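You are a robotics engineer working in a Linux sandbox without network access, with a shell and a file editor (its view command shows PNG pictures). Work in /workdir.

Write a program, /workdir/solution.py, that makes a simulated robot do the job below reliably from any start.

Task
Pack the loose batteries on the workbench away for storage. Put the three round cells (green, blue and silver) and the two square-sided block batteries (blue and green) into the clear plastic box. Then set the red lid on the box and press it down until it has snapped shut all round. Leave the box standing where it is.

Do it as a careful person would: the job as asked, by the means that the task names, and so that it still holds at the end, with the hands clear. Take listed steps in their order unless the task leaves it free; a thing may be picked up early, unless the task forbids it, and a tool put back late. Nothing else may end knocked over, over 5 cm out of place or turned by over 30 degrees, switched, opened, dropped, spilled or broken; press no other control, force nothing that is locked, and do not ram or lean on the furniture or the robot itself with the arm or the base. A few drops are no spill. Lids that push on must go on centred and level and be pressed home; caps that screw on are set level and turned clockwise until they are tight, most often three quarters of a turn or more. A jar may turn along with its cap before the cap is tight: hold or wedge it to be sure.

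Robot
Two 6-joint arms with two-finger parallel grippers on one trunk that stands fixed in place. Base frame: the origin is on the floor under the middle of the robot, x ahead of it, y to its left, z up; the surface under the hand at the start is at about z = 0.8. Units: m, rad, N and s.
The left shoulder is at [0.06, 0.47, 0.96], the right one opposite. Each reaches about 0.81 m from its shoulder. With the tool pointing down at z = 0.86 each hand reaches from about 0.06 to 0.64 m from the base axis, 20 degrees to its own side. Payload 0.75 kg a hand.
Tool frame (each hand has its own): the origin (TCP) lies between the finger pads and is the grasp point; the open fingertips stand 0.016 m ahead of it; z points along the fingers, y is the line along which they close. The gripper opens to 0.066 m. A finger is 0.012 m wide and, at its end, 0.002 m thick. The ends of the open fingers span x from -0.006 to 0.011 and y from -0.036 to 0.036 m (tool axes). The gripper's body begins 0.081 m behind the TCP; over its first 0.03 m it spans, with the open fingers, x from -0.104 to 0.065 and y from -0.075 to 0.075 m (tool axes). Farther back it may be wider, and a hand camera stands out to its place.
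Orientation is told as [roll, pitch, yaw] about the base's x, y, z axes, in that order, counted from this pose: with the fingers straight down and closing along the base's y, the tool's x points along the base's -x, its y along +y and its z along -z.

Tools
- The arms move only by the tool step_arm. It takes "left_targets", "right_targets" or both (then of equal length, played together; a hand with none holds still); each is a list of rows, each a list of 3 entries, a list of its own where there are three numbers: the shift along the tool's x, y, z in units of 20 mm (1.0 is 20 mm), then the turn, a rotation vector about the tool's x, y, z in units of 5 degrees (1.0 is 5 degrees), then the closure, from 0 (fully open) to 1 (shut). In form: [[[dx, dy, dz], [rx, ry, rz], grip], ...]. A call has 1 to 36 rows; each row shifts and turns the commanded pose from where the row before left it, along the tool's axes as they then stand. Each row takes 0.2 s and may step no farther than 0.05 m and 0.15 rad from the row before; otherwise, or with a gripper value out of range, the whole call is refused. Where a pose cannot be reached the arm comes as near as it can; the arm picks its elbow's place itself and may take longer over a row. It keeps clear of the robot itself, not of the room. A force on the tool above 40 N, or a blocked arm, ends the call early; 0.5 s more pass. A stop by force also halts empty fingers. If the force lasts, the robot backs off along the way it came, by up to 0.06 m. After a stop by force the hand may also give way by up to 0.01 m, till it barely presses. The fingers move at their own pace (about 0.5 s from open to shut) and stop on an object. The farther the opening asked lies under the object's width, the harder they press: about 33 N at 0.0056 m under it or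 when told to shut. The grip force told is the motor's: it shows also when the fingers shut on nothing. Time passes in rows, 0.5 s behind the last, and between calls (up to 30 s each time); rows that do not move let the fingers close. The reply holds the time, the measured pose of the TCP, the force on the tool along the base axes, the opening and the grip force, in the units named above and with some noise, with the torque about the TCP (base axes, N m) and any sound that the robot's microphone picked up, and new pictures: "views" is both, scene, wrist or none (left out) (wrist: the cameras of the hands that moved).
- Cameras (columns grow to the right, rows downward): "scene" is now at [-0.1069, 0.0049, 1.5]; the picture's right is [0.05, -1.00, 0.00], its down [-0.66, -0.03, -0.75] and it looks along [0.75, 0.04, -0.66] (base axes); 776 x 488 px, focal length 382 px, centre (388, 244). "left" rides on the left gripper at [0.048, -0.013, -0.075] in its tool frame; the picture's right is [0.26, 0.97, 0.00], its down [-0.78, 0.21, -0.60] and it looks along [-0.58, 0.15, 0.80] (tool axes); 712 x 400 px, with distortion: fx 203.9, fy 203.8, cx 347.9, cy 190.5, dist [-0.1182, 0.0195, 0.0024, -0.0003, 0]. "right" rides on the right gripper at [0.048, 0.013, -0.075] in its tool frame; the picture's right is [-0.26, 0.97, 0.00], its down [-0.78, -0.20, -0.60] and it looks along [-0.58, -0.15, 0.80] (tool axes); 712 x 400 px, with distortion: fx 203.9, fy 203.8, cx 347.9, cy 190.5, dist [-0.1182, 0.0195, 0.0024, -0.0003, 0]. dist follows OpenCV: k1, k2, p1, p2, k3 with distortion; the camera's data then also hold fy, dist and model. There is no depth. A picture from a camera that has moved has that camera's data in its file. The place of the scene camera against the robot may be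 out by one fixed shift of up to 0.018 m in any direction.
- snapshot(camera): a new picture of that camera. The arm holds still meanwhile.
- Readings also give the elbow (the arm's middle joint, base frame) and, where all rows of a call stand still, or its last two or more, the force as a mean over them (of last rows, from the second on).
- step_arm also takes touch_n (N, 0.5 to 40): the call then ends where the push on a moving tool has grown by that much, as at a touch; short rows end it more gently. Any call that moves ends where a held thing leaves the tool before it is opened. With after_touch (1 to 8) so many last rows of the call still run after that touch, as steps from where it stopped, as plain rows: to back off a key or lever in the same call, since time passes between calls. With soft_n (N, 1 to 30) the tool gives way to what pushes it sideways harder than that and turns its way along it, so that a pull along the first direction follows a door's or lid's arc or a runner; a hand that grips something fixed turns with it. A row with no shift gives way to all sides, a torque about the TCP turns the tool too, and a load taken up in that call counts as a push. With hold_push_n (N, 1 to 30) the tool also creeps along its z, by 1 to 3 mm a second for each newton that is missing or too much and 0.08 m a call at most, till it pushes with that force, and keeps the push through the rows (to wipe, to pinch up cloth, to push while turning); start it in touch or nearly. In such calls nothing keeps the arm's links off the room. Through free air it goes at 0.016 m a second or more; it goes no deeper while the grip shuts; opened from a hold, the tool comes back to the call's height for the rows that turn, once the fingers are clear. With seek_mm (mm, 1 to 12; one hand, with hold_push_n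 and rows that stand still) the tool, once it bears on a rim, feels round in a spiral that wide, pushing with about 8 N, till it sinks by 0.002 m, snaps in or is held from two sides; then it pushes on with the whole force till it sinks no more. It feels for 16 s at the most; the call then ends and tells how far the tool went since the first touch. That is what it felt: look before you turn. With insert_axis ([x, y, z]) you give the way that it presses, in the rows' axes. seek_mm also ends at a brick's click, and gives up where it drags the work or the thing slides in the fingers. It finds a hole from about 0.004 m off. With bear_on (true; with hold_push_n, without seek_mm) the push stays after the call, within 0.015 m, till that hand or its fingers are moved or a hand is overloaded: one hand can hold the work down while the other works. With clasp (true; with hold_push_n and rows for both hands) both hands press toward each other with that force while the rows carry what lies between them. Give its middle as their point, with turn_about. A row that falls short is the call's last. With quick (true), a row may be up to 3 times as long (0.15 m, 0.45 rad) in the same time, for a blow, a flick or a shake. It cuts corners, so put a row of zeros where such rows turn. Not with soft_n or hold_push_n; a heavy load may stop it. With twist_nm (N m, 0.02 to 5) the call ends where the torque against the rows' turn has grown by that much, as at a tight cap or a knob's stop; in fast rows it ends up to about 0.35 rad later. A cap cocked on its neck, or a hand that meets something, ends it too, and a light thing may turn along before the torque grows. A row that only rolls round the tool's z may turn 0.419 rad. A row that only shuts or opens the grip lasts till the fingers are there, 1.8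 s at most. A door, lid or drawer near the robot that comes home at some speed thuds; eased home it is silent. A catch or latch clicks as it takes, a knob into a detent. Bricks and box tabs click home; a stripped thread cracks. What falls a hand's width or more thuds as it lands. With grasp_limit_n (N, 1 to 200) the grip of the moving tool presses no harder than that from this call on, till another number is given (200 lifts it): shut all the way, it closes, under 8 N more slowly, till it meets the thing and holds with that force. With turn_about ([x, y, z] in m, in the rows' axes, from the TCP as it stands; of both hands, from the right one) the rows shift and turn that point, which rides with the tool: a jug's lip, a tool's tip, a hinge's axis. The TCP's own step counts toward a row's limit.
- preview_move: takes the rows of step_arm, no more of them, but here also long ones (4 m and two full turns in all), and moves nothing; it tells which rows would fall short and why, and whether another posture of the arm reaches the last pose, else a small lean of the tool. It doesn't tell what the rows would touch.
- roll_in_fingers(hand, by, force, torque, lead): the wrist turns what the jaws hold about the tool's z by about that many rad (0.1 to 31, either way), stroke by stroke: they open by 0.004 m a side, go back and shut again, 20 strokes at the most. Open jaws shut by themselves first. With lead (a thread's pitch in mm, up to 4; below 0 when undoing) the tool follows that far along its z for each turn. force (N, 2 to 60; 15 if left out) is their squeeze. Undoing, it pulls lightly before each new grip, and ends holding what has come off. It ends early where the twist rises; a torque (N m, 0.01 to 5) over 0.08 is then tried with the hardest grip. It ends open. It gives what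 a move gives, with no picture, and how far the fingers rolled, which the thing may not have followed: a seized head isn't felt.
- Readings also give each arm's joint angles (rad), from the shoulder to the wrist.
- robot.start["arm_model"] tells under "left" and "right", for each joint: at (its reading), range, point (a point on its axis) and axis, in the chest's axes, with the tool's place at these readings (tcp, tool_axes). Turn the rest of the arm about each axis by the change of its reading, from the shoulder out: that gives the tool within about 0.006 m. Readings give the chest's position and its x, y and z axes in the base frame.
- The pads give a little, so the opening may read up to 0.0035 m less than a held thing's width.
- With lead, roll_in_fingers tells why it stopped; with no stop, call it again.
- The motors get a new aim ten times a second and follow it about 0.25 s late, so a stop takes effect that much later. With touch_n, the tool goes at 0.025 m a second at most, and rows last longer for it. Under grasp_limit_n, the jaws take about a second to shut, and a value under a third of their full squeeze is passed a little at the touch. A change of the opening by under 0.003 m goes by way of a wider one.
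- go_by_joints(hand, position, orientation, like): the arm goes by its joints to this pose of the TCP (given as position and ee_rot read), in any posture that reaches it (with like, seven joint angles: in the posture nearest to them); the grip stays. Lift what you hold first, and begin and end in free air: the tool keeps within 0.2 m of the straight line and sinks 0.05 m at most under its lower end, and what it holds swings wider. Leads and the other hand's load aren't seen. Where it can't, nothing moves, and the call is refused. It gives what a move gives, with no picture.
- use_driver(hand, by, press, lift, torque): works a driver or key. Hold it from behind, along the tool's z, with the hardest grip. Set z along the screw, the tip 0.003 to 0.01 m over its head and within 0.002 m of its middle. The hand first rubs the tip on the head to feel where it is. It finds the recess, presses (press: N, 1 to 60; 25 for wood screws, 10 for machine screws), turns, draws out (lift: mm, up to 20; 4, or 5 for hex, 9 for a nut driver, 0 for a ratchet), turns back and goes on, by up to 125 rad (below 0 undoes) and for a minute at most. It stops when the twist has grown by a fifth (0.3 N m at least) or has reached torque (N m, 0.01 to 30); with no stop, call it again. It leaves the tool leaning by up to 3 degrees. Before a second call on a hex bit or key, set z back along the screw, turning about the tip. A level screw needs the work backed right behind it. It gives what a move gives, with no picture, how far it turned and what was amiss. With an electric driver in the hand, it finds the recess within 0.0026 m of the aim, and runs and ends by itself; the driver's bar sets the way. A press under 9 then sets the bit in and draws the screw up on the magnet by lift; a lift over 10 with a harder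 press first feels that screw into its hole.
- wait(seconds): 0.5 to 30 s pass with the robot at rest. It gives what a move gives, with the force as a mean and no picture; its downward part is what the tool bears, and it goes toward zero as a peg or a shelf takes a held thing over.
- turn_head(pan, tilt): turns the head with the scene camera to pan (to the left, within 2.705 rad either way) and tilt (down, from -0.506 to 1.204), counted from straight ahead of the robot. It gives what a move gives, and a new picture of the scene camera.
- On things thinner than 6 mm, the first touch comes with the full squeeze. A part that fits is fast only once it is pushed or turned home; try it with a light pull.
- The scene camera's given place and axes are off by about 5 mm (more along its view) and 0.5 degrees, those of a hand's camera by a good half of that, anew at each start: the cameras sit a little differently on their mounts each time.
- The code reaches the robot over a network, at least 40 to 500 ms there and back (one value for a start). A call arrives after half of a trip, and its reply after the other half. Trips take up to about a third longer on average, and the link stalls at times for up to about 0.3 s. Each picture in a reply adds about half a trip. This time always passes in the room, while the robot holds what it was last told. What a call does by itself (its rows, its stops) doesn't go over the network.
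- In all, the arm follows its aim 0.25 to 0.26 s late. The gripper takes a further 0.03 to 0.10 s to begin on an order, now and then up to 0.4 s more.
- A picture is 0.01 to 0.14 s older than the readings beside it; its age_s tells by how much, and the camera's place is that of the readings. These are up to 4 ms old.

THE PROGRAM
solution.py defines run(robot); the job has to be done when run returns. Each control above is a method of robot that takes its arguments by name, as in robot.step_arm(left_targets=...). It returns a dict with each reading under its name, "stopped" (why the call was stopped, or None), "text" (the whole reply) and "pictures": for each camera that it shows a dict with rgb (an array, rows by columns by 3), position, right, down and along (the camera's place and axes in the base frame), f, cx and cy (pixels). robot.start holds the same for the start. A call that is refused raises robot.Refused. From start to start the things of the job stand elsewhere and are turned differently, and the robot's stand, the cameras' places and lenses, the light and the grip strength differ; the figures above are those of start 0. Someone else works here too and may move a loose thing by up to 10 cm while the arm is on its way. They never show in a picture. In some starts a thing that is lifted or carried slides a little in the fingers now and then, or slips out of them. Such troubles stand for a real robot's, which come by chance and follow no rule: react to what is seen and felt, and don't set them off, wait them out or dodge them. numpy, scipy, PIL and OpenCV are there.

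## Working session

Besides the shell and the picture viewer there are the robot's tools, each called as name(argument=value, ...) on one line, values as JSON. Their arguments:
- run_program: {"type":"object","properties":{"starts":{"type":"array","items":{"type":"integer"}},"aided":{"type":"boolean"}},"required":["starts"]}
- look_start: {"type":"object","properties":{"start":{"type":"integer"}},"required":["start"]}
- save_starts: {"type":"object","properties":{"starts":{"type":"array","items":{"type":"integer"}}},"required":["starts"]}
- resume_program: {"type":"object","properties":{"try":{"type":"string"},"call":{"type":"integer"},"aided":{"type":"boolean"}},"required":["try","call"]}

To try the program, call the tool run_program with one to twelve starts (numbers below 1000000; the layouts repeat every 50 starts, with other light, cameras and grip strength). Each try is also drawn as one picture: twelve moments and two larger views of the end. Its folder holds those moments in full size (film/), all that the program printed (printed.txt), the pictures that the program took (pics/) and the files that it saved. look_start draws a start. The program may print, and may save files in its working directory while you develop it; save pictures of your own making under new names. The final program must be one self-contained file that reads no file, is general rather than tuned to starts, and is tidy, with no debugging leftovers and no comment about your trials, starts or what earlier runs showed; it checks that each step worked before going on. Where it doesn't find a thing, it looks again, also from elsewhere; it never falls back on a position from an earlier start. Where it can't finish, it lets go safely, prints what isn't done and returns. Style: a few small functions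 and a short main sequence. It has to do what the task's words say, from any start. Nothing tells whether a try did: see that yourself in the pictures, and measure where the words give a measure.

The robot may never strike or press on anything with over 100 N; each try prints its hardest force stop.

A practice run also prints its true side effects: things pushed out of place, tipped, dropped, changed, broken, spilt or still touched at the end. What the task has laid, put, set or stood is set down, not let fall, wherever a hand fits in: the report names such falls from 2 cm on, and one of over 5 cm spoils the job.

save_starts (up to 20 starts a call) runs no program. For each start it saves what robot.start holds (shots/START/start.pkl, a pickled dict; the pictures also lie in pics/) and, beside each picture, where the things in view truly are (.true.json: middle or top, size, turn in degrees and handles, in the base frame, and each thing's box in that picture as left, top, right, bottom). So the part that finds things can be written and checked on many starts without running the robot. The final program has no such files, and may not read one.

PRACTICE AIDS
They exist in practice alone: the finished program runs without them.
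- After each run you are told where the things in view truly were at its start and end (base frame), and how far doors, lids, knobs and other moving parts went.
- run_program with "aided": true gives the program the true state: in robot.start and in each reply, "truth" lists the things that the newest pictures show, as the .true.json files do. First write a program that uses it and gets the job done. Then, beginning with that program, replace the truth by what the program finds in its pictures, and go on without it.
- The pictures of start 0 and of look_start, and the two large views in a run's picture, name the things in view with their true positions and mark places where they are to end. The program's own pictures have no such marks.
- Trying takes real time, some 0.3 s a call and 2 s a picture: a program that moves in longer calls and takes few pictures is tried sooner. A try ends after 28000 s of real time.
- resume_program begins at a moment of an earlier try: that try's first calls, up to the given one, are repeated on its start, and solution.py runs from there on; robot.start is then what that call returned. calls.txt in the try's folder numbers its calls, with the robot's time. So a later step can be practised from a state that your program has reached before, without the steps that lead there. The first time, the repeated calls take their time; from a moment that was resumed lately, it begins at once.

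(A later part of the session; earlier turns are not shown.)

```bash
cd /workdir && cat src/1_*.py src/2_*.py src/3_*.py
```

```text
"""Pack five loose batteries into the clear box and snap its red lid on.

Things are found by fitting their known outlines to the edges in pictures. The same fit first
calibrates the arms, whose readings are several degrees off. Poses are 4x4 matrices in the base
frame; most helpers also take stacks of them.
"""
import copy
import itertools

import cv2
import numpy as np
from numpy.linalg import inv, norm
from scipy.ndimage import gaussian_filter1d
from scipy.spatial.transform import Rotation

MM, DEG = 0.001, np.pi / 180
X, Y, Z = np.eye(3)
TABLE = 0.8
WORK_AREA = np.array([0.4, 0, TABLE])


class Trouble(Exception):
    """A step did not work."""


class Missing(Trouble):
    """A thing was searched for in vain."""


# ---------------------------------------------------------------- geometry

def pose(at=(0, 0, 0), turn=(0, 0, 0)):
    """Pose from a position and a rotation vector."""
    at, turn = np.broadcast_arrays(np.asarray(at, float), np.asarray(turn, float))
    T = np.zeros(at.shape[:-1] + (4, 4))
    T[..., :3, :3] = Rotation.from_rotvec(turn.reshape(-1, 3).copy()).as_matrix().reshape(at.shape + (3,))
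    T[..., :3, 3] = at
    T[..., 3, 3] = 1
    return T


def spin(axis, angle):
    return pose(turn=np.multiply.outer(angle, axis))


def raised(T, height):
    return pose(Z * height) @ T


def carried(T, points):
    return points @ np.swapaxes(T[..., :3, :3], -1, -2) + T[..., None, :3, 3]


def nudged(T, change):
    """T shifted by change[:3] and turned about its own origin by change[3:], in base axes."""
    return pose(T[:3, 3] + change[..., :3], change[..., 3:]) @ pose(-T[:3, 3]) @ T


def gap(A, B):
    """The change that nudges A into B."""
    turn = Rotation.from_matrix(B[..., :3, :3] @ A[:3, :3].T).as_rotvec()
    return np.concatenate([B[..., :3, 3] - A[:3, 3], turn], -1)


def unit(v):
    return v / (norm(v, axis=-1, keepdims=True) + 1e-15)


def grid(*axes):
    return np.array(list(itertools.product(*axes)), float)


def ring(a, b, r, z, n=7):
    """Corners of a rounded rectangle with half sizes a, b, anticlockwise."""
    quarter = np.repeat(np.arange(4), n)
    angle = (quarter + np.tile(np.linspace(0, 1, n), 4)) * np.pi / 2
    side = np.array([[1, 1], [-1, 1], [-1, -1], [1, -1]])[quarter]
    return np.c_[side * [a - r, b - r] + r * np.c_[np.cos(angle), np.sin(angle)], np.full(4 * n, z)]


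def along(corners, step, gauge=None):
    """Points and directions along a polyline, evenly spaced on it or on its image `gauge`."""
    lengths = norm(np.diff(corners if gauge is None else gauge, axis=0), axis=1)
    ends = np.cumsum(lengths)
    count = max(1, round(ends[-1] / step))
    marks = (np.arange(count) + 0.5) * ends[-1] / count
    k = np.searchsorted(ends, marks)
    sides = np.diff(corners, axis=0)[k]
    return corners[k + 1] - sides * ((ends[k] - marks) / lengths[k])[:, None], unit(sides)


def closed(corners):
    return np.vstack([corners, corners[:1]])


# ---------------------------------------------------------------- the robot's build

ELBOW, FOREARM, WRIST_TO_TCP = np.array([0.05955, 0, 0.3]), 0.3, 0.1997
LIMITS = np.array([[-3, -1.75, 0.1, -3, -1.79, -3], [3, 1.17, 3.05, 3, 2.15, 3]])
OPEN, TIP, HOVER = 0.066, np.array([3.5, 0, 15]) * MM, 0.075
DOWN = spin(Y, np.pi)


def forward(q):
    """Pose of the tool from the shoulder."""
    waist, shoulder, elbow, forearm, wrist, roll = np.moveaxis(q, -1, 0)
    return (spin(Z, waist) @ spin(Y, shoulder) @ pose(ELBOW) @ spin(Y, elbow) @ pose(Z * FOREARM)
            @ spin(Z, forearm) @ spin(Y, wrist) @ spin(Z, roll) @ pose(Z * WRIST_TO_TCP))


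def backward(T, bend):
    """Joint angles for a pose from the shoulder, with the wrist bent to the side `bend` (1 or -1).

    A pose that is too far off is fallen short of, so that the elbow stays bent.
    """
    wrist = T[..., :3, 3] - WRIST_TO_TCP * T[..., :3, 2]
    upper, span = norm(ELBOW), np.clip(norm(wrist, axis=-1), 0.01, norm(ELBOW) + FOREARM - 0.009)
    waist = np.arctan2(wrist[..., 1], wrist[..., 0])
    slope = np.arctan2(norm(wrist[..., :2], axis=-1), wrist[..., 2])
    excess = (upper ** 2 - FOREARM ** 2) / span
    shoulder = slope - np.arccos((span + excess) / (2 * upper)) - np.arctan2(ELBOW[0], ELBOW[2])
    pitch = slope + np.arccos((span - excess) / (2 * FOREARM))
    M = spin(Y, -pitch) @ spin(Z, -waist) @ T
    return np.stack([waist, shoulder, pitch - shoulder,
                     np.arctan2(bend * M[..., 1, 2], bend * M[..., 0, 2]),
                     bend * np.arccos(np.clip(M[..., 2, 2], -1, 1)),
                     np.arctan2(bend * M[..., 2, 1], -bend * M[..., 2, 0])], -1)


def aim(heading, lean, roll=0):
    """Tool turned so that its fingers lean from straight down toward a heading."""
    return spin(Z, heading) @ spin(Y, -lean) @ DOWN @ spin(Z, roll)


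def finger_points(width, side):
    """Points on one finger, in the tool frame."""
    u, v, z = grid((0, 0.5, 1), (0, 1), np.linspace(-73, 15, 17)).T
    back, front = np.interp(z, (-50, 15), (-26, -1.5)), np.interp(z, (-46, -40, 15), (27, 20, 8.5))
    inner, outer = np.interp(z, (-50, 15), (4, 0)), np.interp(z, (-42, 15), (25, 1.5))
    return np.c_[back + u * (front - back), side * (width / 2 / MM + inner + v * (outer - inner)), z] * MM


HAND_BODY = MM * np.vstack([grid((-20, 0, 20), np.linspace(-75, 75, 11), (-73, -88, -102)),
                            grid(np.linspace(-113, -35, 6), (-21, 0, 21), (-97, -118, -138)),
                            grid((40, 60), (-24, -8, 8, 24), (-72, -90)),
                            grid((-30, 0, 30), (-30, 0, 30), np.linspace(-120, -240, 7))])


def hand_points(width):
    return np.vstack([finger_points(width, -1), finger_points(width, 1), HAND_BODY])


def reachable(q):
    """Whether postures lie within the joints' ranges and away from a stretched elbow or straight wrist."""
    return ((q > LIMITS[0]) & (q < LIMITS[1])).all(-1) & (q[..., 2] > 0.8) & (abs(q[..., 4]) > 0.2)


class Arm:
    """One arm. `error` holds its calibration: a shift of its base and six joint offsets."""

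    spread = np.r_[np.array([6, 4, 3]) * MM, np.array([1.2, 0.5, 0.5, 3, 3, 3]) * DEG]

    def __init__(self, rig, name):
        self.rig, self.name, self.side = rig, name, 1 if name == "left" else -1
        self.shoulder = np.array([0.06, 0.47 * self.side, 0.96])
        self.mount = (pose([0.04811, -0.01278, -0.07411], [-0.5439, -0.4180, 1.2636]) if name == "left" else
                      pose([0.04823, 0.01272, -0.07476], [-0.4486, -0.5818, 1.7588]))
        self.error = self.expected = np.zeros(9)
        self.learnt = np.zeros((2, 6))
        self.opening = OPEN
        self.held = self.hold = self.source = None

    def read(self, reply, reset):
        """Take the readings; the pose is told more finely than the joint angles, so it refines them."""
        turn = Rotation.from_euler("xyz", reply[self.name + "_ee_rot"]).as_rotvec()
        told = pose(reply[self.name + "_position"] - self.shoulder, turn) @ DOWN
        q = np.delete(reply[self.name + "_joint angles"], 2)
        q[[0, 3, 5]] *= -self.side
        weight = np.array([1, 1, 1, 0.2, 0.2, 0.2])
        J = gap(forward(q), forward(q + 1e-5 * np.eye(6))) * weight / 1e-5
        self.q = q + np.linalg.solve(J @ J.T + 1e-3 * np.eye(6), J @ (weight * gap(forward(q), told)))
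        self.width = reply[self.name + "_width"]
        if reset:
            self.command, self.command_q = told, self.q
        if self.held:
            self.held.pose = self.tool() @ self.hold

    def tool(self, q=None, error=None):
        """The true pose of the tool."""
        q, error = self.q if q is None else q, self.error if error is None else error
        return pose(self.shoulder + error[..., :3]) @ forward(q + error[..., 3:])

    def joints(self, T, bend=1):
        return backward(pose(-self.shoulder - self.error[:3]) @ T, bend) - self.error[3:]

    def slack(self, q):
        """Lowest and highest lead of the joints over their command that friction and weight allow."""
        reach = 0.3 * (np.sin(q[1] + 0.2) + np.sin(q[1] + q[2]))
        return 1e-3 * np.array([[-3, -5, -5, -2.5, -3.5, -2.5], [3, 10 + 52 * reach, 7, 2.5, 3.5, 2.5]]) + self.learnt

    def rows_to(self, q):
        """Rows for step_arm that take the command to a posture."""
        for count in itertools.count(1):
            poses = [self.command, *forward(np.linspace(self.command_q, q, count + 1)[1:])]
            steps = np.array([gap(np.eye(4), inv(A) @ B) for A, B in zip(poses, poses[1:])])
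            if norm(steps[:, :3], axis=1).max() < 0.04 and norm(steps[:, 3:], axis=1).max() < 0.14:
                self.command, self.command_q = poses[-1], q
                grip = float(1 - self.opening / OPEN)
                return [[(s[:3] / 0.02).tolist(), (s[3:] / (5 * DEG)).tolist(), grip] for s in steps]

    def play(self, commands, **options):
        rows = []
        for count, q in enumerate(commands, 1):
            rows += self.rows_to(q)
            if len(rows) > 28 or count == len(commands):
                self.rig.take(self.rig.robot.step_arm(**{self.name + "_targets": rows}, **options))
                rows = []

    def follow(self, path, free=True, pause=1, **options):
        """Move through postures, leading each joint by its slack. In free air the slack is learnt."""
        commands = []
        for before, q in zip([self.q, *path], path):
            way = np.clip((q - before) * len(path) / [0.002, 0.0015, 0.003, 0.005, 0.005, 0.008], -1, 1)
            low, high = self.slack(q)
            rest = q - (low + high) / 2
            commands.append(rest + way * abs(way) * (high - low) / 2)
        self.play(commands + commands[-1:] * pause + [rest], **options)
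        if free:
            if abs(self.q - q).max() > 0.15:
                raise Trouble(f"the {self.name} arm did not arrive")
            lesson = np.array([way > 0.95, way < -0.95]) * 0.4 * np.clip(self.q - q, -0.01, 0.01)
            self.learnt = np.clip(self.learnt + lesson, -0.012, 0.012)

    def grip(self, opening, force=200, pause=3):
        self.opening = min(opening, OPEN)
        self.follow([self.q], free=False, pause=pause, grasp_limit_n=force)

    def seize(self, thing, width):
        """Shut the fingers on a thing, gently at first."""
        self.grip(0, force=8, pause=7)
        self.grip(0)
        if not width - 0.006 < self.width < width + 0.004:
            raise Trouble(f"the fingers missed the {thing.name}")
        self.held, self.hold, self.source = thing, inv(self.tool()) @ thing.pose, self.tool()

    def let_go(self, play):
        """Open the fingers a little and take them away upward; level ones are drawn out first."""
        self.held = None
        self.grip(self.width + play, pause=5)
        if self.tool()[2, 2] > -0.5:
            self.move(self.tool() @ pose(-0.028 * Z), step=0.004, free=False)
        self.move(raised(self.tool(), HOVER), free=False)

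    def put_down(self, T, play):
        self.settle(raised(T, 0.065), 2.5 * MM)
        self.move(raised(T, 0.015))
        self.settle(T, 2 * MM, free=False)
        self.let_go(play)

    def put_back(self):
        self.move(raised(self.tool(), 0.03), free=False)
        self.travel(self.joints(raised(self.source, HOVER), np.sign(self.q[4])))
        self.held.astray = True
        self.put_down(self.source, 0.018)

    def line(self, A, B, bend=1, step=0.01):
        """Postures along the straight way between two poses."""
        change = gap(A, B)
        count = 1 + int(max(norm(change[:3]), 0.2 * norm(change[3:])) / step)
        return self.joints(nudged(A, np.outer(np.arange(1, count + 1) / count, change)), bend)

    def move(self, T, step=0.01, free=True):
        path = self.line(self.tool(), T, np.sign(self.q[4]), step)
        if abs(np.diff([self.q, *path], axis=0)).max() > 1:
            raise Trouble(f"the {self.name} arm cannot go straight there")
        self.follow(path, free)

    def settle(self, T, tolerance=1.5 * MM, step=0.01, free=True):
        """Move to a pose and correct a few times until it is met."""
        for _ in range(5 if free else 2):
            self.move(T, step, free)
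            if norm(gap(self.tool(), T) * [1, 1, 1, 0.06, 0.06, 0.06]) < tolerance:
                return

    def distance(self, points):
        """Rough distance of points from the hand."""
        x, y, z = np.moveaxis(carried(inv(self.tool()), points), -1, 0)
        return outside(outside(abs(x + 0.025) - 0.01, abs(y)) - np.clip(0.05 - z, 0, 0.08), z - 0.02)

    def clearance(self, tools, width=None, without=()):
        points = hand_points(width or max(self.width, self.opening))
        if self.held:
            points = np.vstack([points, carried(self.hold, self.held.corners)])
        return self.rig.clearance(carried(tools, points), self, [self.held, *without])

    def blinds(self, eye):
        """Convex bodies of this arm that may block a camera's sight."""
        fingers = [finger_points(self.width, side) for side in (1, -1)]
        bodies = [f[(f[:, 2] > low) & (f[:, 2] < high)] for f in fingers for low, high in ((-0.041, 0.02), (-0.063, -0.039))]
        if eye is not self:
            elbow = pose(self.shoulder) @ spin(Z, self.q[0]) @ spin(Y, self.q[1]) @ pose(ELBOW) @ spin(Y, self.q[2])
            bodies += [*fingers, HAND_BODY, carried(inv(self.tool()) @ elbow, grid((-0.04, 0.04), (-0.04, 0.04), (-0.04, 0.34)))]
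        return [carried(self.tool(), body) for body in bodies]

    def route(self, goal):
        """A free path to a posture, kept as low as can be. From a tight spot it need only get no tighter."""
        count = 2 + int(max(abs(goal - self.q) * [5, 5, 4, 2, 2, 1]) / 0.25)
        direct = self.q + np.outer(np.r_[0, 0, np.linspace(0, 1, count), 1, 1, 1], goal - self.q)
        tools, arch = self.tool(direct), np.r_[1 / 3, 2 / 3, np.ones(count), 2 / 3, 1 / 3, 0]
        for room, lift in grid((0.015, self.clearance(tools[0]) - 0.005), np.arange(0, 0.25, 0.015)):
            rise = arch * np.maximum(tools[:, 2, 3].min() + lift - tools[:, 2, 3], 0)
            path = np.c_[self.joints(pose(np.outer(rise, Z)) @ tools)[:, :3], direct[:, 3:]]
            pitch = (path - direct)[:, 1:3].sum(1)
            path[:, 4] = np.clip(path[:, 4] - pitch * np.cos(path[:, 3]), *((0.2, 2.15) if goal[4] > 0 else (-1.79, -0.2)))
            if self.clearance(self.tool(path[2:-3])).min() > room:
                return path[3 * (rise[0] == 0):len(path) - 3 * (rise[-2] == 0)]
        raise Trouble(f"the {self.name} arm has no free way")

    def travel(self, goal):
        """Go to a posture through free air."""
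        if goal[4] * self.q[4] < 0:
            self.flip_wrist()
        self.follow(self.route(goal))

    def flip_wrist(self):
        """Bend the wrist to its other side, high above the rest place; rows cannot do that."""
        q = np.array([0, -0.5, 2.1, 0, 0.5 * np.sign(self.q[4]), 0])
        self.travel(q)
        q[4] *= -1
        T = forward(q)
        turn = Rotation.from_matrix((T @ DOWN)[:3, :3]).as_euler("xyz")
        reply = self.rig.robot.go_by_joints(hand=self.name, position=(T[:3, 3] + self.shoulder).tolist(),
                                            orientation=turn.tolist(), like=np.insert(q, 2, 0).tolist())
        self.command, self.command_q = T, q
        self.rig.take(reply)

    def park(self):
        """Go to the rest place beside the work, out of the head camera's sight of it."""
        goal = np.array([0.2 * self.side, -0.5, 2.1, 0, 1.2 * np.sign(self.q[4]), 0])
        if abs(self.q - goal).max() > 0.1:
            self.travel(goal)


# ---------------------------------------------------------------- things

ON_DISH, ON_BOX = 0.042, 0.053


def outside(a, b):
    """Signed distance to the overlap of two bodies that cross at right angles."""
    return np.hypot(np.maximum(a, 0), np.maximum(b, 0)) + np.minimum(np.maximum(a, b), 0)


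def turned(height, stance, step, full=180):
    """A stance at a height over the bench, turned about the vertical in steps of degrees."""
    return pose(Z * (TABLE + height)) @ spin(Z, np.arange(0, full, step) * DEG) @ stance


def silhouette(corners, eye, step=0.008):
    """Points and directions on the outline of a convex body, clockwise as seen from the eye."""
    rays = unit(corners - eye)
    ahead = unit(rays.mean(0))
    right = unit(np.cross(ahead, [0.3, 0.5, 0.1]))
    flat = np.c_[rays @ right, rays @ np.cross(ahead, right)] / (rays @ ahead)[:, None]
    order = cv2.convexHull(np.float32(flat * 1000), returnPoints=False)[:, 0]
    return along(closed(corners[order]), step, closed(rays[order]))


class Thing:
    """A rounded prism about its middle: half sizes a, b, corner radius r and half height h."""

    grain, relief, trim, proof = 3 * MM, 0, (), 0.55

    def __init__(self, colour):
        self.colour, self.name = colour, f"{colour} {type(self).__name__.lower()}"
        self.colours = (colour, *self.trim)
        self.a, self.b, self.r, self.h = np.array(self.size) * MM
        self.corners = np.vstack(self.rings())
        self.pose, self.astray = None, False

    def ring(self, z, inset=0):
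        return ring(self.a - inset, self.b - inset, self.r - inset, z)

    def rings(self):
        return self.ring(-self.h), self.ring(self.h)

    def outline(self, eye):
        """Points and directions on its edges; the darker side lies to their right."""
        return silhouette(self.corners, eye)

    def part(self, colour, eye):
        """The outline of the part that has one of its colours."""
        return self.outline(eye)

    def beside(self, local):
        return outside(abs(local[..., 0]) - self.a + self.r, abs(local[..., 1]) - self.b + self.r) - self.r

    def distance(self, points):
        local = carried(inv(self.pose), points)
        return outside(self.beside(local), abs(local[..., 2]) - self.h)


class Cell(Thing):
    size, trim = (6.8, 6.8, 6.79, 24.7), ("black",)

    def part(self, colour, eye):
        end = self.ring(self.h if colour == "black" else -self.h)
        return silhouette(np.vstack([end, self.ring(self.h - 0.01)]), eye, 4 * MM)

    def stances(self):
        return [turned(self.r, spin(Y, np.pi / 2), 7.5, 360)]


class Block(Thing):
    size = 12.75, 8.3, 2.2, 21.85

    def stances(self):
        return [turned(self.h, np.eye(4), 12), turned(self.b, spin(X, np.pi / 2), 12), turned(self.a, spin(Y, np.pi / 2), 12)]


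class Dish(Thing):
    size = 75, 75, 74.99, 21


class Lid(Thing):
    size, proof, footing = (84.4, 48.4, 29.1, 7.9), 0.35, ON_DISH

    def rings(self):
        return self.ring(-self.h), self.ring(self.h - 2.4 * MM), self.ring(self.h - 0.7 * MM, 0.5 * MM), self.ring(self.h, 2.2 * MM)

    def stances(self):
        """On its footing, or on the bench, where it stands on the tabs at its ends."""
        return [turned(height + self.h, np.eye(4), 4) for height in (self.footing, 0.008)]


class Box(Thing):
    size, grain, relief = (81.5, 45.5, 27, 29.8), 1.4 * MM, 0.027

    def rings(self):
        return self.ring(self.h), self.ring(self.h - 5 * MM), ring(0.07, 0.034, 0.0205, 3 * MM - self.h)

    def stances(self):
        return [turned(self.h, np.eye(4), 2)]

    def distance(self, points):
        """Distance from its wall, which tapers and rounds off into the floor."""
        local = carried(inv(self.pose), points)
        inset = np.interp(local[..., 2] + self.h, (0.003, 0.01, 0.055), (0.018, 0.012, 0.005))
        return outside(abs(self.beside(local) + inset / 2) - inset / 2, local[..., 2] - self.h)

    def spans(self, thing):
        return thing.pose is not None and self.beside((inv(self.pose) @ thing.pose)[:3, 3]) < -0.01

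    def holds(self, thing):
        return not thing.astray and self.spans(thing)

    def outline(self, eye):
        """The three edges of the rim and the edge of the floor; each lies a little differently on the far side."""
        edges = []
        for inset, r, far, near, sense in ((0, 27, 59.6, 54.4, -1), (1.8, 25, 57.2, 57.4, 1),
                                           (5, 22.3, 54.9, 57.1, -1), (11.5, 20.5, 7, 11.7, 1)):
            points, ways = along(closed(ring(self.a - inset * MM, self.b - inset * MM, r * MM, -self.h)), 5 * MM)
            points[:, 2] += np.where(np.cross(points - eye, ways)[:, 2] > 0, far, near) * MM
            edges.append((points, sense * ways))
        return np.concatenate(edges, axis=1)


class Fingers:
    """The edges of the open fingers, which tell how a hand's camera sits on its mount."""

    colour = "black"

    def __init__(self, width):
        self.width, self.pose = width, np.eye(4)

    def outline(self, eye):
        bulge, radius = np.array([18.57, -50.31]), 8.7
        toward = eye[[0, 2]] / MM - bulge
        angles = np.r_[np.linspace(25, -25, 6) * DEG, np.arctan2(toward[1], toward[0]) + np.arccos(radius / norm(toward))]
        *arc, (x, z) = bulge + radius * np.c_[np.cos(angles), np.sin(angles)]
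        lines = ([(8.7, 1.7, 13.6), (17.2, 19.8, -28.5)], [(-24.7, 6.3, -48), (-2.2, 0, 13.1)],
                 [(0.5, -0.2, 15.1), (6.4, -0.2, 15.1)], [(x, 13, z), (x, 22, z)], [(u, 25.2, v) for u, v in arc])
        return np.concatenate([along((np.array(line[::side]) * MM + Y * self.width / 2) * [1, side, 1], 3 * MM)
                               for side in (1, -1) for line in lines], axis=1)
```

```bash
cd /workdir && cat src/4_*.py src/5_*.py src/6_*.py
```

```text
# ---------------------------------------------------------------- sight

PIXEL = 1.5 * MM
CHANNELS = {"red": 0, "green": 1, "blue": 2}
ON_BENCH = np.array([0.02, 0.02, 1e-5, 1e-5, 1e-5, 0.3])


def ramp(value, zero, one):
    return np.clip((value - zero) / (one - zero), 0, 1)


def blur(image, sigma):
    return cv2.GaussianBlur(image, (0, 0), sigma)


def sample(image, uv):
    return cv2.remap(image, np.float32(uv), None, cv2.INTER_LINEAR)


def hues(rgb):
    """How far each pixel has each of the named colours, from 0 to 1."""
    high, low = rgb.max(-1), rgb.min(-1)
    lead = (rgb - np.maximum(np.roll(rgb, 1, -1), np.roll(rgb, 2, -1))) / (high[..., None] + 0.1)
    grey = ramp((high - low) / (high + 0.3), 0.2, 0.1)
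    return {"red": ramp(lead[..., 0], 0.21, 0.39), "green": ramp(lead[..., 1], 0.04, 0.16),
            "blue": ramp(lead[..., 2], 0.05, 0.17), "black": ramp(high, 0.7, 0.45) * grey,
            "pale": ramp(low, 0.4, 0.55) * grey}


def textures(rgb, seen):
    """The hues of a top view, with "silver" for pale print and "clear" for the faint shade of plastic."""
    maps = {name: hue * seen for name, hue in hues(rgb).items()}
    pale = cv2.erode(maps["pale"], np.ones((3, 3)))
    light = np.log(rgb.mean(-1) + 0.01)
    relief = (light - blur(light * pale, 1.5) / (blur(pale, 1.5) + 1e-4)) * pale
    maps["silver"] = ramp(blur(abs(relief), 1), 0.005, 0.038) * maps["pale"]
    maps["clear"] = -0.5 * np.tanh(relief / 0.01)
    return maps


class Head:
    """The head camera. `error` holds how far it sits from where it is told to be."""

    spread = np.r_[np.full(3, 0.01), np.full(3, 0.6 * DEG)]
    name = "scene"

    def __init__(self, picture):
        axes = np.c_[picture["right"], picture["down"], picture["along"]]
        self.told = pose(picture["position"], Rotation.from_matrix(axes).as_rotvec())
        self.error = self.expected = np.zeros(6)


class View:
    """A picture of the head or of a hand, scaled so that the bench is white."""

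    def __init__(self, eye, picture, blinds):
        self.eye, self.q = eye, getattr(eye, "q", None)
        self.focal, self.centre = [picture["f"], picture.get("fy", picture["f"])], [picture["cx"], picture["cy"]]
        self.lens = picture.get("dist", np.zeros(5))
        self.rgb = np.float32(picture["rgb"])
        self.free = np.pad(np.ones(np.subtract(self.rgb.shape[:2], 8), np.float32), 4)
        if self.q is not None:
            self.free[-45:] = 0
        for body in blinds:
            self.hide(body)
        bench, seen = self.top_view(WORK_AREA, 0.25)
        seen = (seen > 0.5) & (bench.min(-1) > 0.7 * bench.max(-1))
        bench = bench[seen] if seen.mean() > 0.05 else self.rgb.reshape(-1, 3)
        self.rgb /= np.median(bench[bench.min(1) >= 0.75 * np.percentile(bench.min(1), 90)], axis=0)

    def loosened(self):
        """A copy whose camera may be fitted anew, a little off its calibration."""
        view, eye = copy.copy(self), copy.copy(self.eye)
        view.eye, eye.expected, eye.spread = eye, eye.error, 0.025 * eye.spread
        return view

    def camera(self, error=None):
        if self.q is None:
            return nudged(self.eye.told, self.eye.error if error is None else error)
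        return self.eye.tool(self.q, error) @ self.eye.mount

    def pixels(self, points, frame=None):
        """Where points show; `frame` is the pose of their frame from the camera, if that is not the base."""
        x, y, z = np.moveaxis(carried(inv(self.camera()) if frame is None else frame, points), -1, 0)
        z = np.maximum(z, np.hypot(x, y) / 2.6 + 1e-9)
        x, y, (k1, k2, p1, p2, k3) = x / z, y / z, self.lens
        r = x * x + y * y
        gain = 1 + r * (k1 + r * (k2 + r * k3)) + 2 * (p1 * y + p2 * x)
        return np.stack([x * gain + p2 * r, y * gain + p1 * r], -1) * self.focal + self.centre

    def hide(self, corners):
        """Disregard what a convex body covers."""
        if carried(inv(self.camera()), corners)[:, 2].mean() < 0:
            return
        polygon = [np.int32(self.pixels(silhouette(corners, self.camera()[:3, 3], 0.02)[0]).round())]
        cv2.fillPoly(self.free, polygon, 0)
        cv2.polylines(self.free, polygon, True, 0, 7)

    def top_view(self, middle, reach):
        """The picture laid on a level plane round a point (rows along y, columns along x), and its visible part."""
        steps = np.arange(-round(reach / PIXEL), round(reach / PIXEL) + 1) * PIXEL
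        uv = self.pixels(middle + np.stack(np.meshgrid(steps, steps, 0), -1)[:, :, 0])
        return sample(self.rgb, uv), sample(self.free, uv)

    def trace(self, thing, frame):
        """Points on a thing's outline, their pixels, and the directions toward the lighter side."""
        points, ways = thing.outline(inv(frame)[:3, 3])
        uv = self.pixels(points, frame)
        normals = unit(self.pixels(points + 1e-5 * ways, frame) - uv)[:, ::-1] * [1, -1]
        seen = isinstance(thing, Fingers) | (sample(self.free, uv[None])[0] > 0.9)
        return points[seen], uv[seen], normals[seen]

    def edges(self, thing, frame, reach):
        """The traced outline, how far off (in pixels) each point's edge is, and whether that looks like the thing's."""
        points, uv, normals = self.trace(thing, frame)
        if not len(points):
            return points, normals, np.zeros(0), np.zeros(0, bool)
        steps = np.arange(-reach - 3, reach + 3.1, 0.5)
        strips = sample(self.rgb, uv[:, None] + normals[:, None] * steps[:, None])
        hue = hues(strips)
        coloured = thing.colour in CHANNELS
        light = strips.mean(-1)
        if coloured:
            on_pale = hue["pale"][:, -4:].min(1, keepdims=True) > 0.5
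            light = np.where(on_pale & (reach <= 3), strips.min(-1), 1.5 * (light - strips[..., CHANNELS[thing.colour]]))
        slope = 2 * gaussian_filter1d(light, 1.4, order=1, mode="nearest")
        i, k = np.arange(len(uv)), 6 + np.argmax((slope * np.exp(-0.5 * (steps / reach) ** 2))[:, 6:-6], axis=1)
        before, peak, after = slope[i, k - 1], slope[i, k], slope[i, k + 1]
        good = (peak >= before) & (peak >= after)
        if thing.colour == "clear":
            good &= (peak > 0.008) & (peak < 0.14) & (hue["pale"][i, k - 6] > 0.5) & (hue["pale"][i, k + 6] > 0.5)
        elif coloured:
            inner = sum(hue[colour][i, k - 4] for colour in thing.colours)
            good &= (peak > 0.035) & (inner > 0.5) & (hue[thing.colour][i, k + 5] < 0.5)
        else:
            good &= peak > 0.045
        return points, normals, steps[k] + 0.25 * (after - before) / np.maximum(2 * peak - before - after, 1e-3), good

    def support(self, thing):
        """How many points of a thing's outline lie on an edge, and how many are in sight."""
        _, _, offsets, good = self.edges(thing, inv(self.camera()) @ thing.pose, 2)
        return np.array([(good & (abs(offsets) < 1.2)).sum(), len(good)])


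def stencil(thing, colour, T, eye, middle, half):
    """Filter for a top view that answers to the outline of one coloured part of a thing."""
    points, ways = thing.part(colour, (inv(T) @ pose(eye))[:3, 3])
    rays = carried(T, np.array([points, points + 1e-5 * ways])) - eye
    flat, ahead = (eye - middle + rays * (middle[2] - eye[2]) / rays[..., 2:])[..., :2]
    right = unit(ahead - flat)[:, ::-1] * [1, -1]
    spots = np.vstack([flat + thing.grain * right, flat - thing.grain * right])
    x, y = np.exp(-1.4 * ((spots.T[..., None] - np.arange(-half, half + 1) * PIXEL) / thing.grain) ** 2)
    return np.float32(2 * (y.T * np.repeat([1, -1], len(flat))) @ x / (y.T @ x).sum())


def likeness(views, thing, colour, poses, span):
    """How well a part shows its colour in each pose, shifted by up to `span` pixels of the top view."""
    middle = poses[0, :3, 3] + thing.relief * Z
    half = int((norm(thing.corners, axis=1).max() + 0.025) / PIXEL)
    scores = sight = 0
    for view in views:
        rgb, seen = view.top_view(middle, (span + half) * PIXEL)
        texture, eye = textures(rgb, seen)[colour], view.camera()[:3, 3]
        scores += np.array([cv2.matchTemplate(texture, stencil(thing, colour, T, eye, middle, half), cv2.TM_CCORR)
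                            for T in poses])
        sight += blur(seen, half / 6)[half:-half, half:-half]
    return scores.clip(0) / np.maximum(sight, 1)


def match(views, thing, stance, near, reach):
    """Score and pose of the best likeness of a thing, in one of its stances, within reach of a point."""
    for span in (round(reach / PIXEL), 6):
        poses = pose([*near[:2], 0]) @ stance
        scores = np.prod([likeness(views, thing, colour, poses, span) for colour in thing.colours], axis=0)
        scores *= ramp(norm(np.indices(scores.shape[1:]) - span, axis=0), 1.1 * span, 0.7 * span)
        k, row, column = np.unravel_index(scores.argmax(), scores.shape)
        found = pose(np.array([column - span, row - span, 0]) * PIXEL) @ poses[k]
        near = found[:3, 3]
    return scores.max() ** (1 / len(thing.colours)), found


def best_step(terms, drift, spread, reach):
    """Robust least squares step that brings outlines onto their edges, held back by a prior."""
    J, offsets = (np.concatenate(part) for part in zip(*terms))
    step, scale = np.zeros(len(drift)), max(0.5, reach / 4)
    for width in (2 * scale, scale, scale):
        weights = 1 / (width ** 2 + (offsets - J @ step) ** 2)
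        step = np.linalg.solve(J.T @ (J * weights[:, None]) + np.diag(spread ** -2), J.T @ (weights * offsets) - drift / spread ** 2)
    return step


def edge_terms(view, thing, frame, variants, reach):
    """How the outline moves across its edges with each small variant of the frame, and how far it has to."""
    points, normals, offsets, good = view.edges(thing, frame, reach)
    moves = view.pixels(points[good], variants) - view.pixels(points[good], frame)
    return (moves * normals[good]).sum(-1).T / 1e-6, offsets[good]


def fit(views, things, eyes=(), spread=ON_BENCH, reaches=(5, 3, 2, 2)):
    """Adjust the poses of things, and the errors of the given eyes, to the edges in the views."""
    spreads = [spread] * len(things) + [eye.spread for eye in eyes]
    ends = np.cumsum([len(s) for s in spreads])
    slots = {unknown: slice(end - len(s), end) for unknown, s, end in zip([*things, *eyes], spreads, ends)}
    drift = np.concatenate([np.zeros(6 * len(things)), *(eye.error - eye.expected for eye in eyes)])
    for reach in reaches:
        terms = []
        for view in views:
            back = inv(view.camera())
            backs = inv(view.camera(view.eye.error + 1e-6 * np.eye(len(view.eye.error))))
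            for thing in things:
                variants = np.vstack([back @ nudged(thing.pose, 1e-6 * np.eye(6)), backs @ thing.pose])
                moves, offsets = edge_terms(view, thing, back @ thing.pose, variants, reach)
                J = np.zeros((len(offsets), len(drift)))
                J[:, slots[thing]] = moves[:, :6]
                if view.eye in eyes:
                    J[:, slots[view.eye]] = moves[:, 6:]
                terms.append((J, offsets))
        step = best_step(terms, drift, np.concatenate(spreads), reach)
        drift += step
        for thing in things:
            thing.pose = nudged(thing.pose, step[slots[thing]])
        for eye in eyes:
            eye.error = eye.error + step[slots[eye]]


def fit_mount(arm, views):
    """Find how the hand's camera sits from where it sees the open fingers."""
    fingers, drift = Fingers(arm.width), np.zeros(6)
    for reach in (22, 15, 10, 6, 4, 3, 2, 2):
        variants = inv(nudged(arm.mount, 1e-6 * np.eye(6)))
        terms = [edge_terms(view, fingers, inv(arm.mount), variants, reach) for view in views]
        step = best_step(terms, drift, np.repeat([1.2 * MM, 0.15 * DEG], 3), reach)
        drift += step
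        arm.mount = nudged(arm.mount, step)


def guess_errors(arm, views, things):
    """Search for a rough calibration that lays the coloured things on their colours."""
    random = np.random.default_rng(0)
    errors = random.normal(size=(1500, 9)) * (arm.spread + np.repeat([6 * MM, 0], [2, 7]))
    colours = [hues(view.rgb) for view in views]
    for width in (10, 8, 6, 5, 4, 3):
        scores = np.zeros(len(errors))
        for view, hue in zip(views, colours):
            backs = inv(view.camera(errors))
            for thing in things:
                points, _, normals = (part[::3] for part in view.trace(thing, inv(view.camera()) @ thing.pose))
                if len(points):
                    uv, image = view.pixels(points, backs @ thing.pose), blur(hue[thing.colour], width)
                    scores += (sample(image, uv - width * normals) - sample(image, uv + width * normals)).sum(1) / len(points) ** 0.5
        best = errors[np.argsort(scores)[-60:]]
        arm.error = best.mean(0)
        errors = random.multivariate_normal(arm.error, 1.3 * np.cov(best.T), 600)


class Rig:
    """The robot, and what it knows of the things."""

    def __init__(self, robot):
        self.robot = robot
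        self.arms = self.left, self.right = Arm(self, "left"), Arm(self, "right")
        self.box, self.lid, self.dish = Box("clear"), Lid("red"), Dish("steel")
        self.batteries = [Cell("silver"), Cell("blue"), Cell("green"), Block("blue"), Block("green")]
        self.gazes = itertools.cycle((0, 0.35, -0.35))
        self.snaps = 0
        self.take(robot.start, reset=True)

    def take(self, reply, reset=False):
        for arm in self.arms:
            arm.read(reply, reset or "commanded pose is now" in reply["text"])
        self.snaps += reply["text"].count("snap")
        for arm in self.arms:
            if arm.held and arm.width < 0.006:
                lost, arm.held = arm.held, None
                lost.astray = True
                raise Trouble(f"the {lost.name} slipped out of the fingers")
        if reply.get("stopped"):
            raise Trouble(reply["stopped"])

    def look(self, eye):
        self.take(self.robot.wait(seconds=0.5))
        picture = self.robot.snapshot(camera=eye.name)["pictures"][eye.name]
        return View(eye, picture, self.left.blinds(eye) + self.right.blinds(eye))

    def known(self):
        return [thing for thing in (self.lid, self.dish, self.box, *self.batteries) if thing.pose is not None]

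    def other(self, arm):
        return self.right if arm is self.left else self.left

    def clearance(self, points, arm, without):
        """How far each cloud of points keeps from the bench, the robot's foot, the other hand and the things."""
        gaps = [points[..., 2] - TABLE + 0.006, outside(points[..., 0] - 0.19, points[..., 2] - 0.84)]
        gaps += [thing.distance(points) for thing in (self.other(arm), *self.known()) if thing not in without]
        return np.min(gaps, axis=(0, -1))


def viewpoints(arm, target, distance, count, dip):
    """Postures, as unlike as can be, from which the hand's camera looks down at a point."""
    toward = target - arm.shoulder
    turn, lean, roll = grid(range(-90, 91, 30), (10, 25, 40, 55), range(-120, 121, 30)).T * DEG
    tools = aim(np.arctan2(toward[1], toward[0]) + turn, lean, roll + turn)
    sight = tools[:, :3, :3] @ unit(Z - 0.3 * X)
    tools[:, :3, 3] = target - distance * sight - (tools @ arm.mount)[:, :3, 3]
    postures = arm.joints(tools)
    off = abs(np.arcsin(-sight[:, 2]) - dip)
    good = (reachable(postures) & (off < 25 * DEG) & (arm.clearance(tools) > 0.05)
            & (abs(postures[:, 3]) < 1.3) & (postures[:, 4] > 0.5))
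    postures = postures[good]
    chosen = list(postures[np.argsort(norm(postures[:, 3:] - [0, 1.3, 0], axis=1) + 3 * off[good])[:1]])
    while 0 < len(chosen) < count:
        chosen.append(max(postures, key=lambda q: norm((q - chosen) * [3, 2, 2, 1, 1.5, 0.6], axis=1).min()))
    return chosen


# ---------------------------------------------------------------- finding things

def support(views, thing):
    """The share of a thing's outline in sight that lies on edges."""
    found, in_sight = sum(view.support(thing) for view in views)
    return found / (in_sight + 5)


def confirm(views, thing):
    found, in_sight = sum(view.support(thing) for view in views)
    if found < 0.2 * in_sight - 3:
        thing.astray = True
        raise Trouble(f"the {thing.name} is not where it should be")


def locate(views, thing, near=None, reach=0.02):
    """Update a thing's pose if it shows within reach of a point, or else of where it was."""
    before, trials = thing.pose, []
    near = before[:3, 3] if near is None else near
    scores, poses = zip(*(match(views, thing, stance, near, reach) for stance in thing.stances()))
    for start in poses if before is None else (*poses, before):
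        thing.pose = start
        fit(views, [thing])
        trials.append((support(views, thing), thing.pose))
    share, best = max(trials, key=lambda trial: trial[0])
    found = max(scores) + share > thing.proof
    thing.pose, thing.astray = best if found else before, not found
    return found


def glance(rig, arm):
    return [rig.look(arm), rig.look(rig.head)]


def inspect(rig, arm, point, distance=0.22, count=1, dip=70 * DEG):
    """Views of a point from a hand that is brought round it."""
    arm.opening, views = OPEN, []
    for q in sorted(viewpoints(arm, point, distance, count, dip), key=lambda q: q[5]):
        arm.travel(q)
        views.append(rig.look(arm))
    return views


def find(rig, thing):
    """Search ever wider for a thing that is not where it was, with the head and the free hands."""
    near = WORK_AREA if thing.pose is None else np.r_[thing.pose[:2, 3], TABLE]
    for reach, distance, count in ((0.16, 0.24, 2), (0.36, 0.32, 4)):
        views = []
        for arm in rig.arms:
            rig.other(arm).park()
            views += [] if arm.held else inspect(rig, arm, near, distance, count)
            arm.park()
        views.append(rig.look(rig.head))
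        for view, other in itertools.product(views, rig.known()):
            if other is not thing and other.colour == thing.colour:
                view.hide(carried(other.pose, other.corners))
        if locate(views, thing, near, reach):
            return views
    raise Missing(f"the {thing.name} is nowhere to be seen")


def calibrate(rig, overview):
    """Look at the things from many sides, and fit their poses together with the errors of the arms and the head."""
    views, eyes = [overview], [rig.head, *rig.arms]
    marks = [thing for thing in rig.known() if thing.colour in CHANNELS]
    middle = np.mean([thing.pose[:3, 3] for thing in rig.known()], axis=0)
    for arm in rig.arms:
        own = inspect(rig, arm, middle + [-0.02, 0.04 * arm.side - 0.04, 0], 0.27, 7)
        arm.park()
        if len(own) < 7:
            raise Trouble(f"the things are out of the {arm.name} hand's reach")
        fit_mount(arm, own)
        guess_errors(arm, own, marks)
        views += own
    afterwards = rig.look(rig.head)
    if any(support([afterwards], thing) < support([overview], thing) / 2 - 0.05 for thing in rig.known()):
        raise Trouble("something was moved meanwhile")
    fit(views, marks, eyes, reaches=(10, 8, 6, 4, 3, 2))
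    for thing in (rig.box, *rig.batteries):
        if not locate(views[::3], thing, middle, 0.32):
            thing.pose = None
    fit(views, rig.known(), eyes, reaches=(3, 2, 2, 2, 2))


def survey(rig):
    """Find all things; each time that this is tried the head looks another way."""
    pan = next(rig.gazes)
    rig.robot.turn_head(pan=pan, tilt=0.7)
    rig.robot.wait(seconds=1)
    rig.head = Head(rig.robot.snapshot(camera="scene")["pictures"]["scene"])
    overview = rig.look(rig.head)
    for thing in (rig.lid, rig.box, *rig.batteries):
        thing.pose = None
        locate([overview], thing, WORK_AREA + 0.4 * pan * Y, 0.36)
    if rig.lid.pose is None or len(rig.known()) < 4:
        raise Trouble("the lid and the batteries are not in sight")
    calibrate(rig, overview)
    if rig.box.pose is None:
        find(rig, rig.box)
    rig.dish.pose = pose([*rig.lid.pose[:2, 3], TABLE + rig.dish.h])
```

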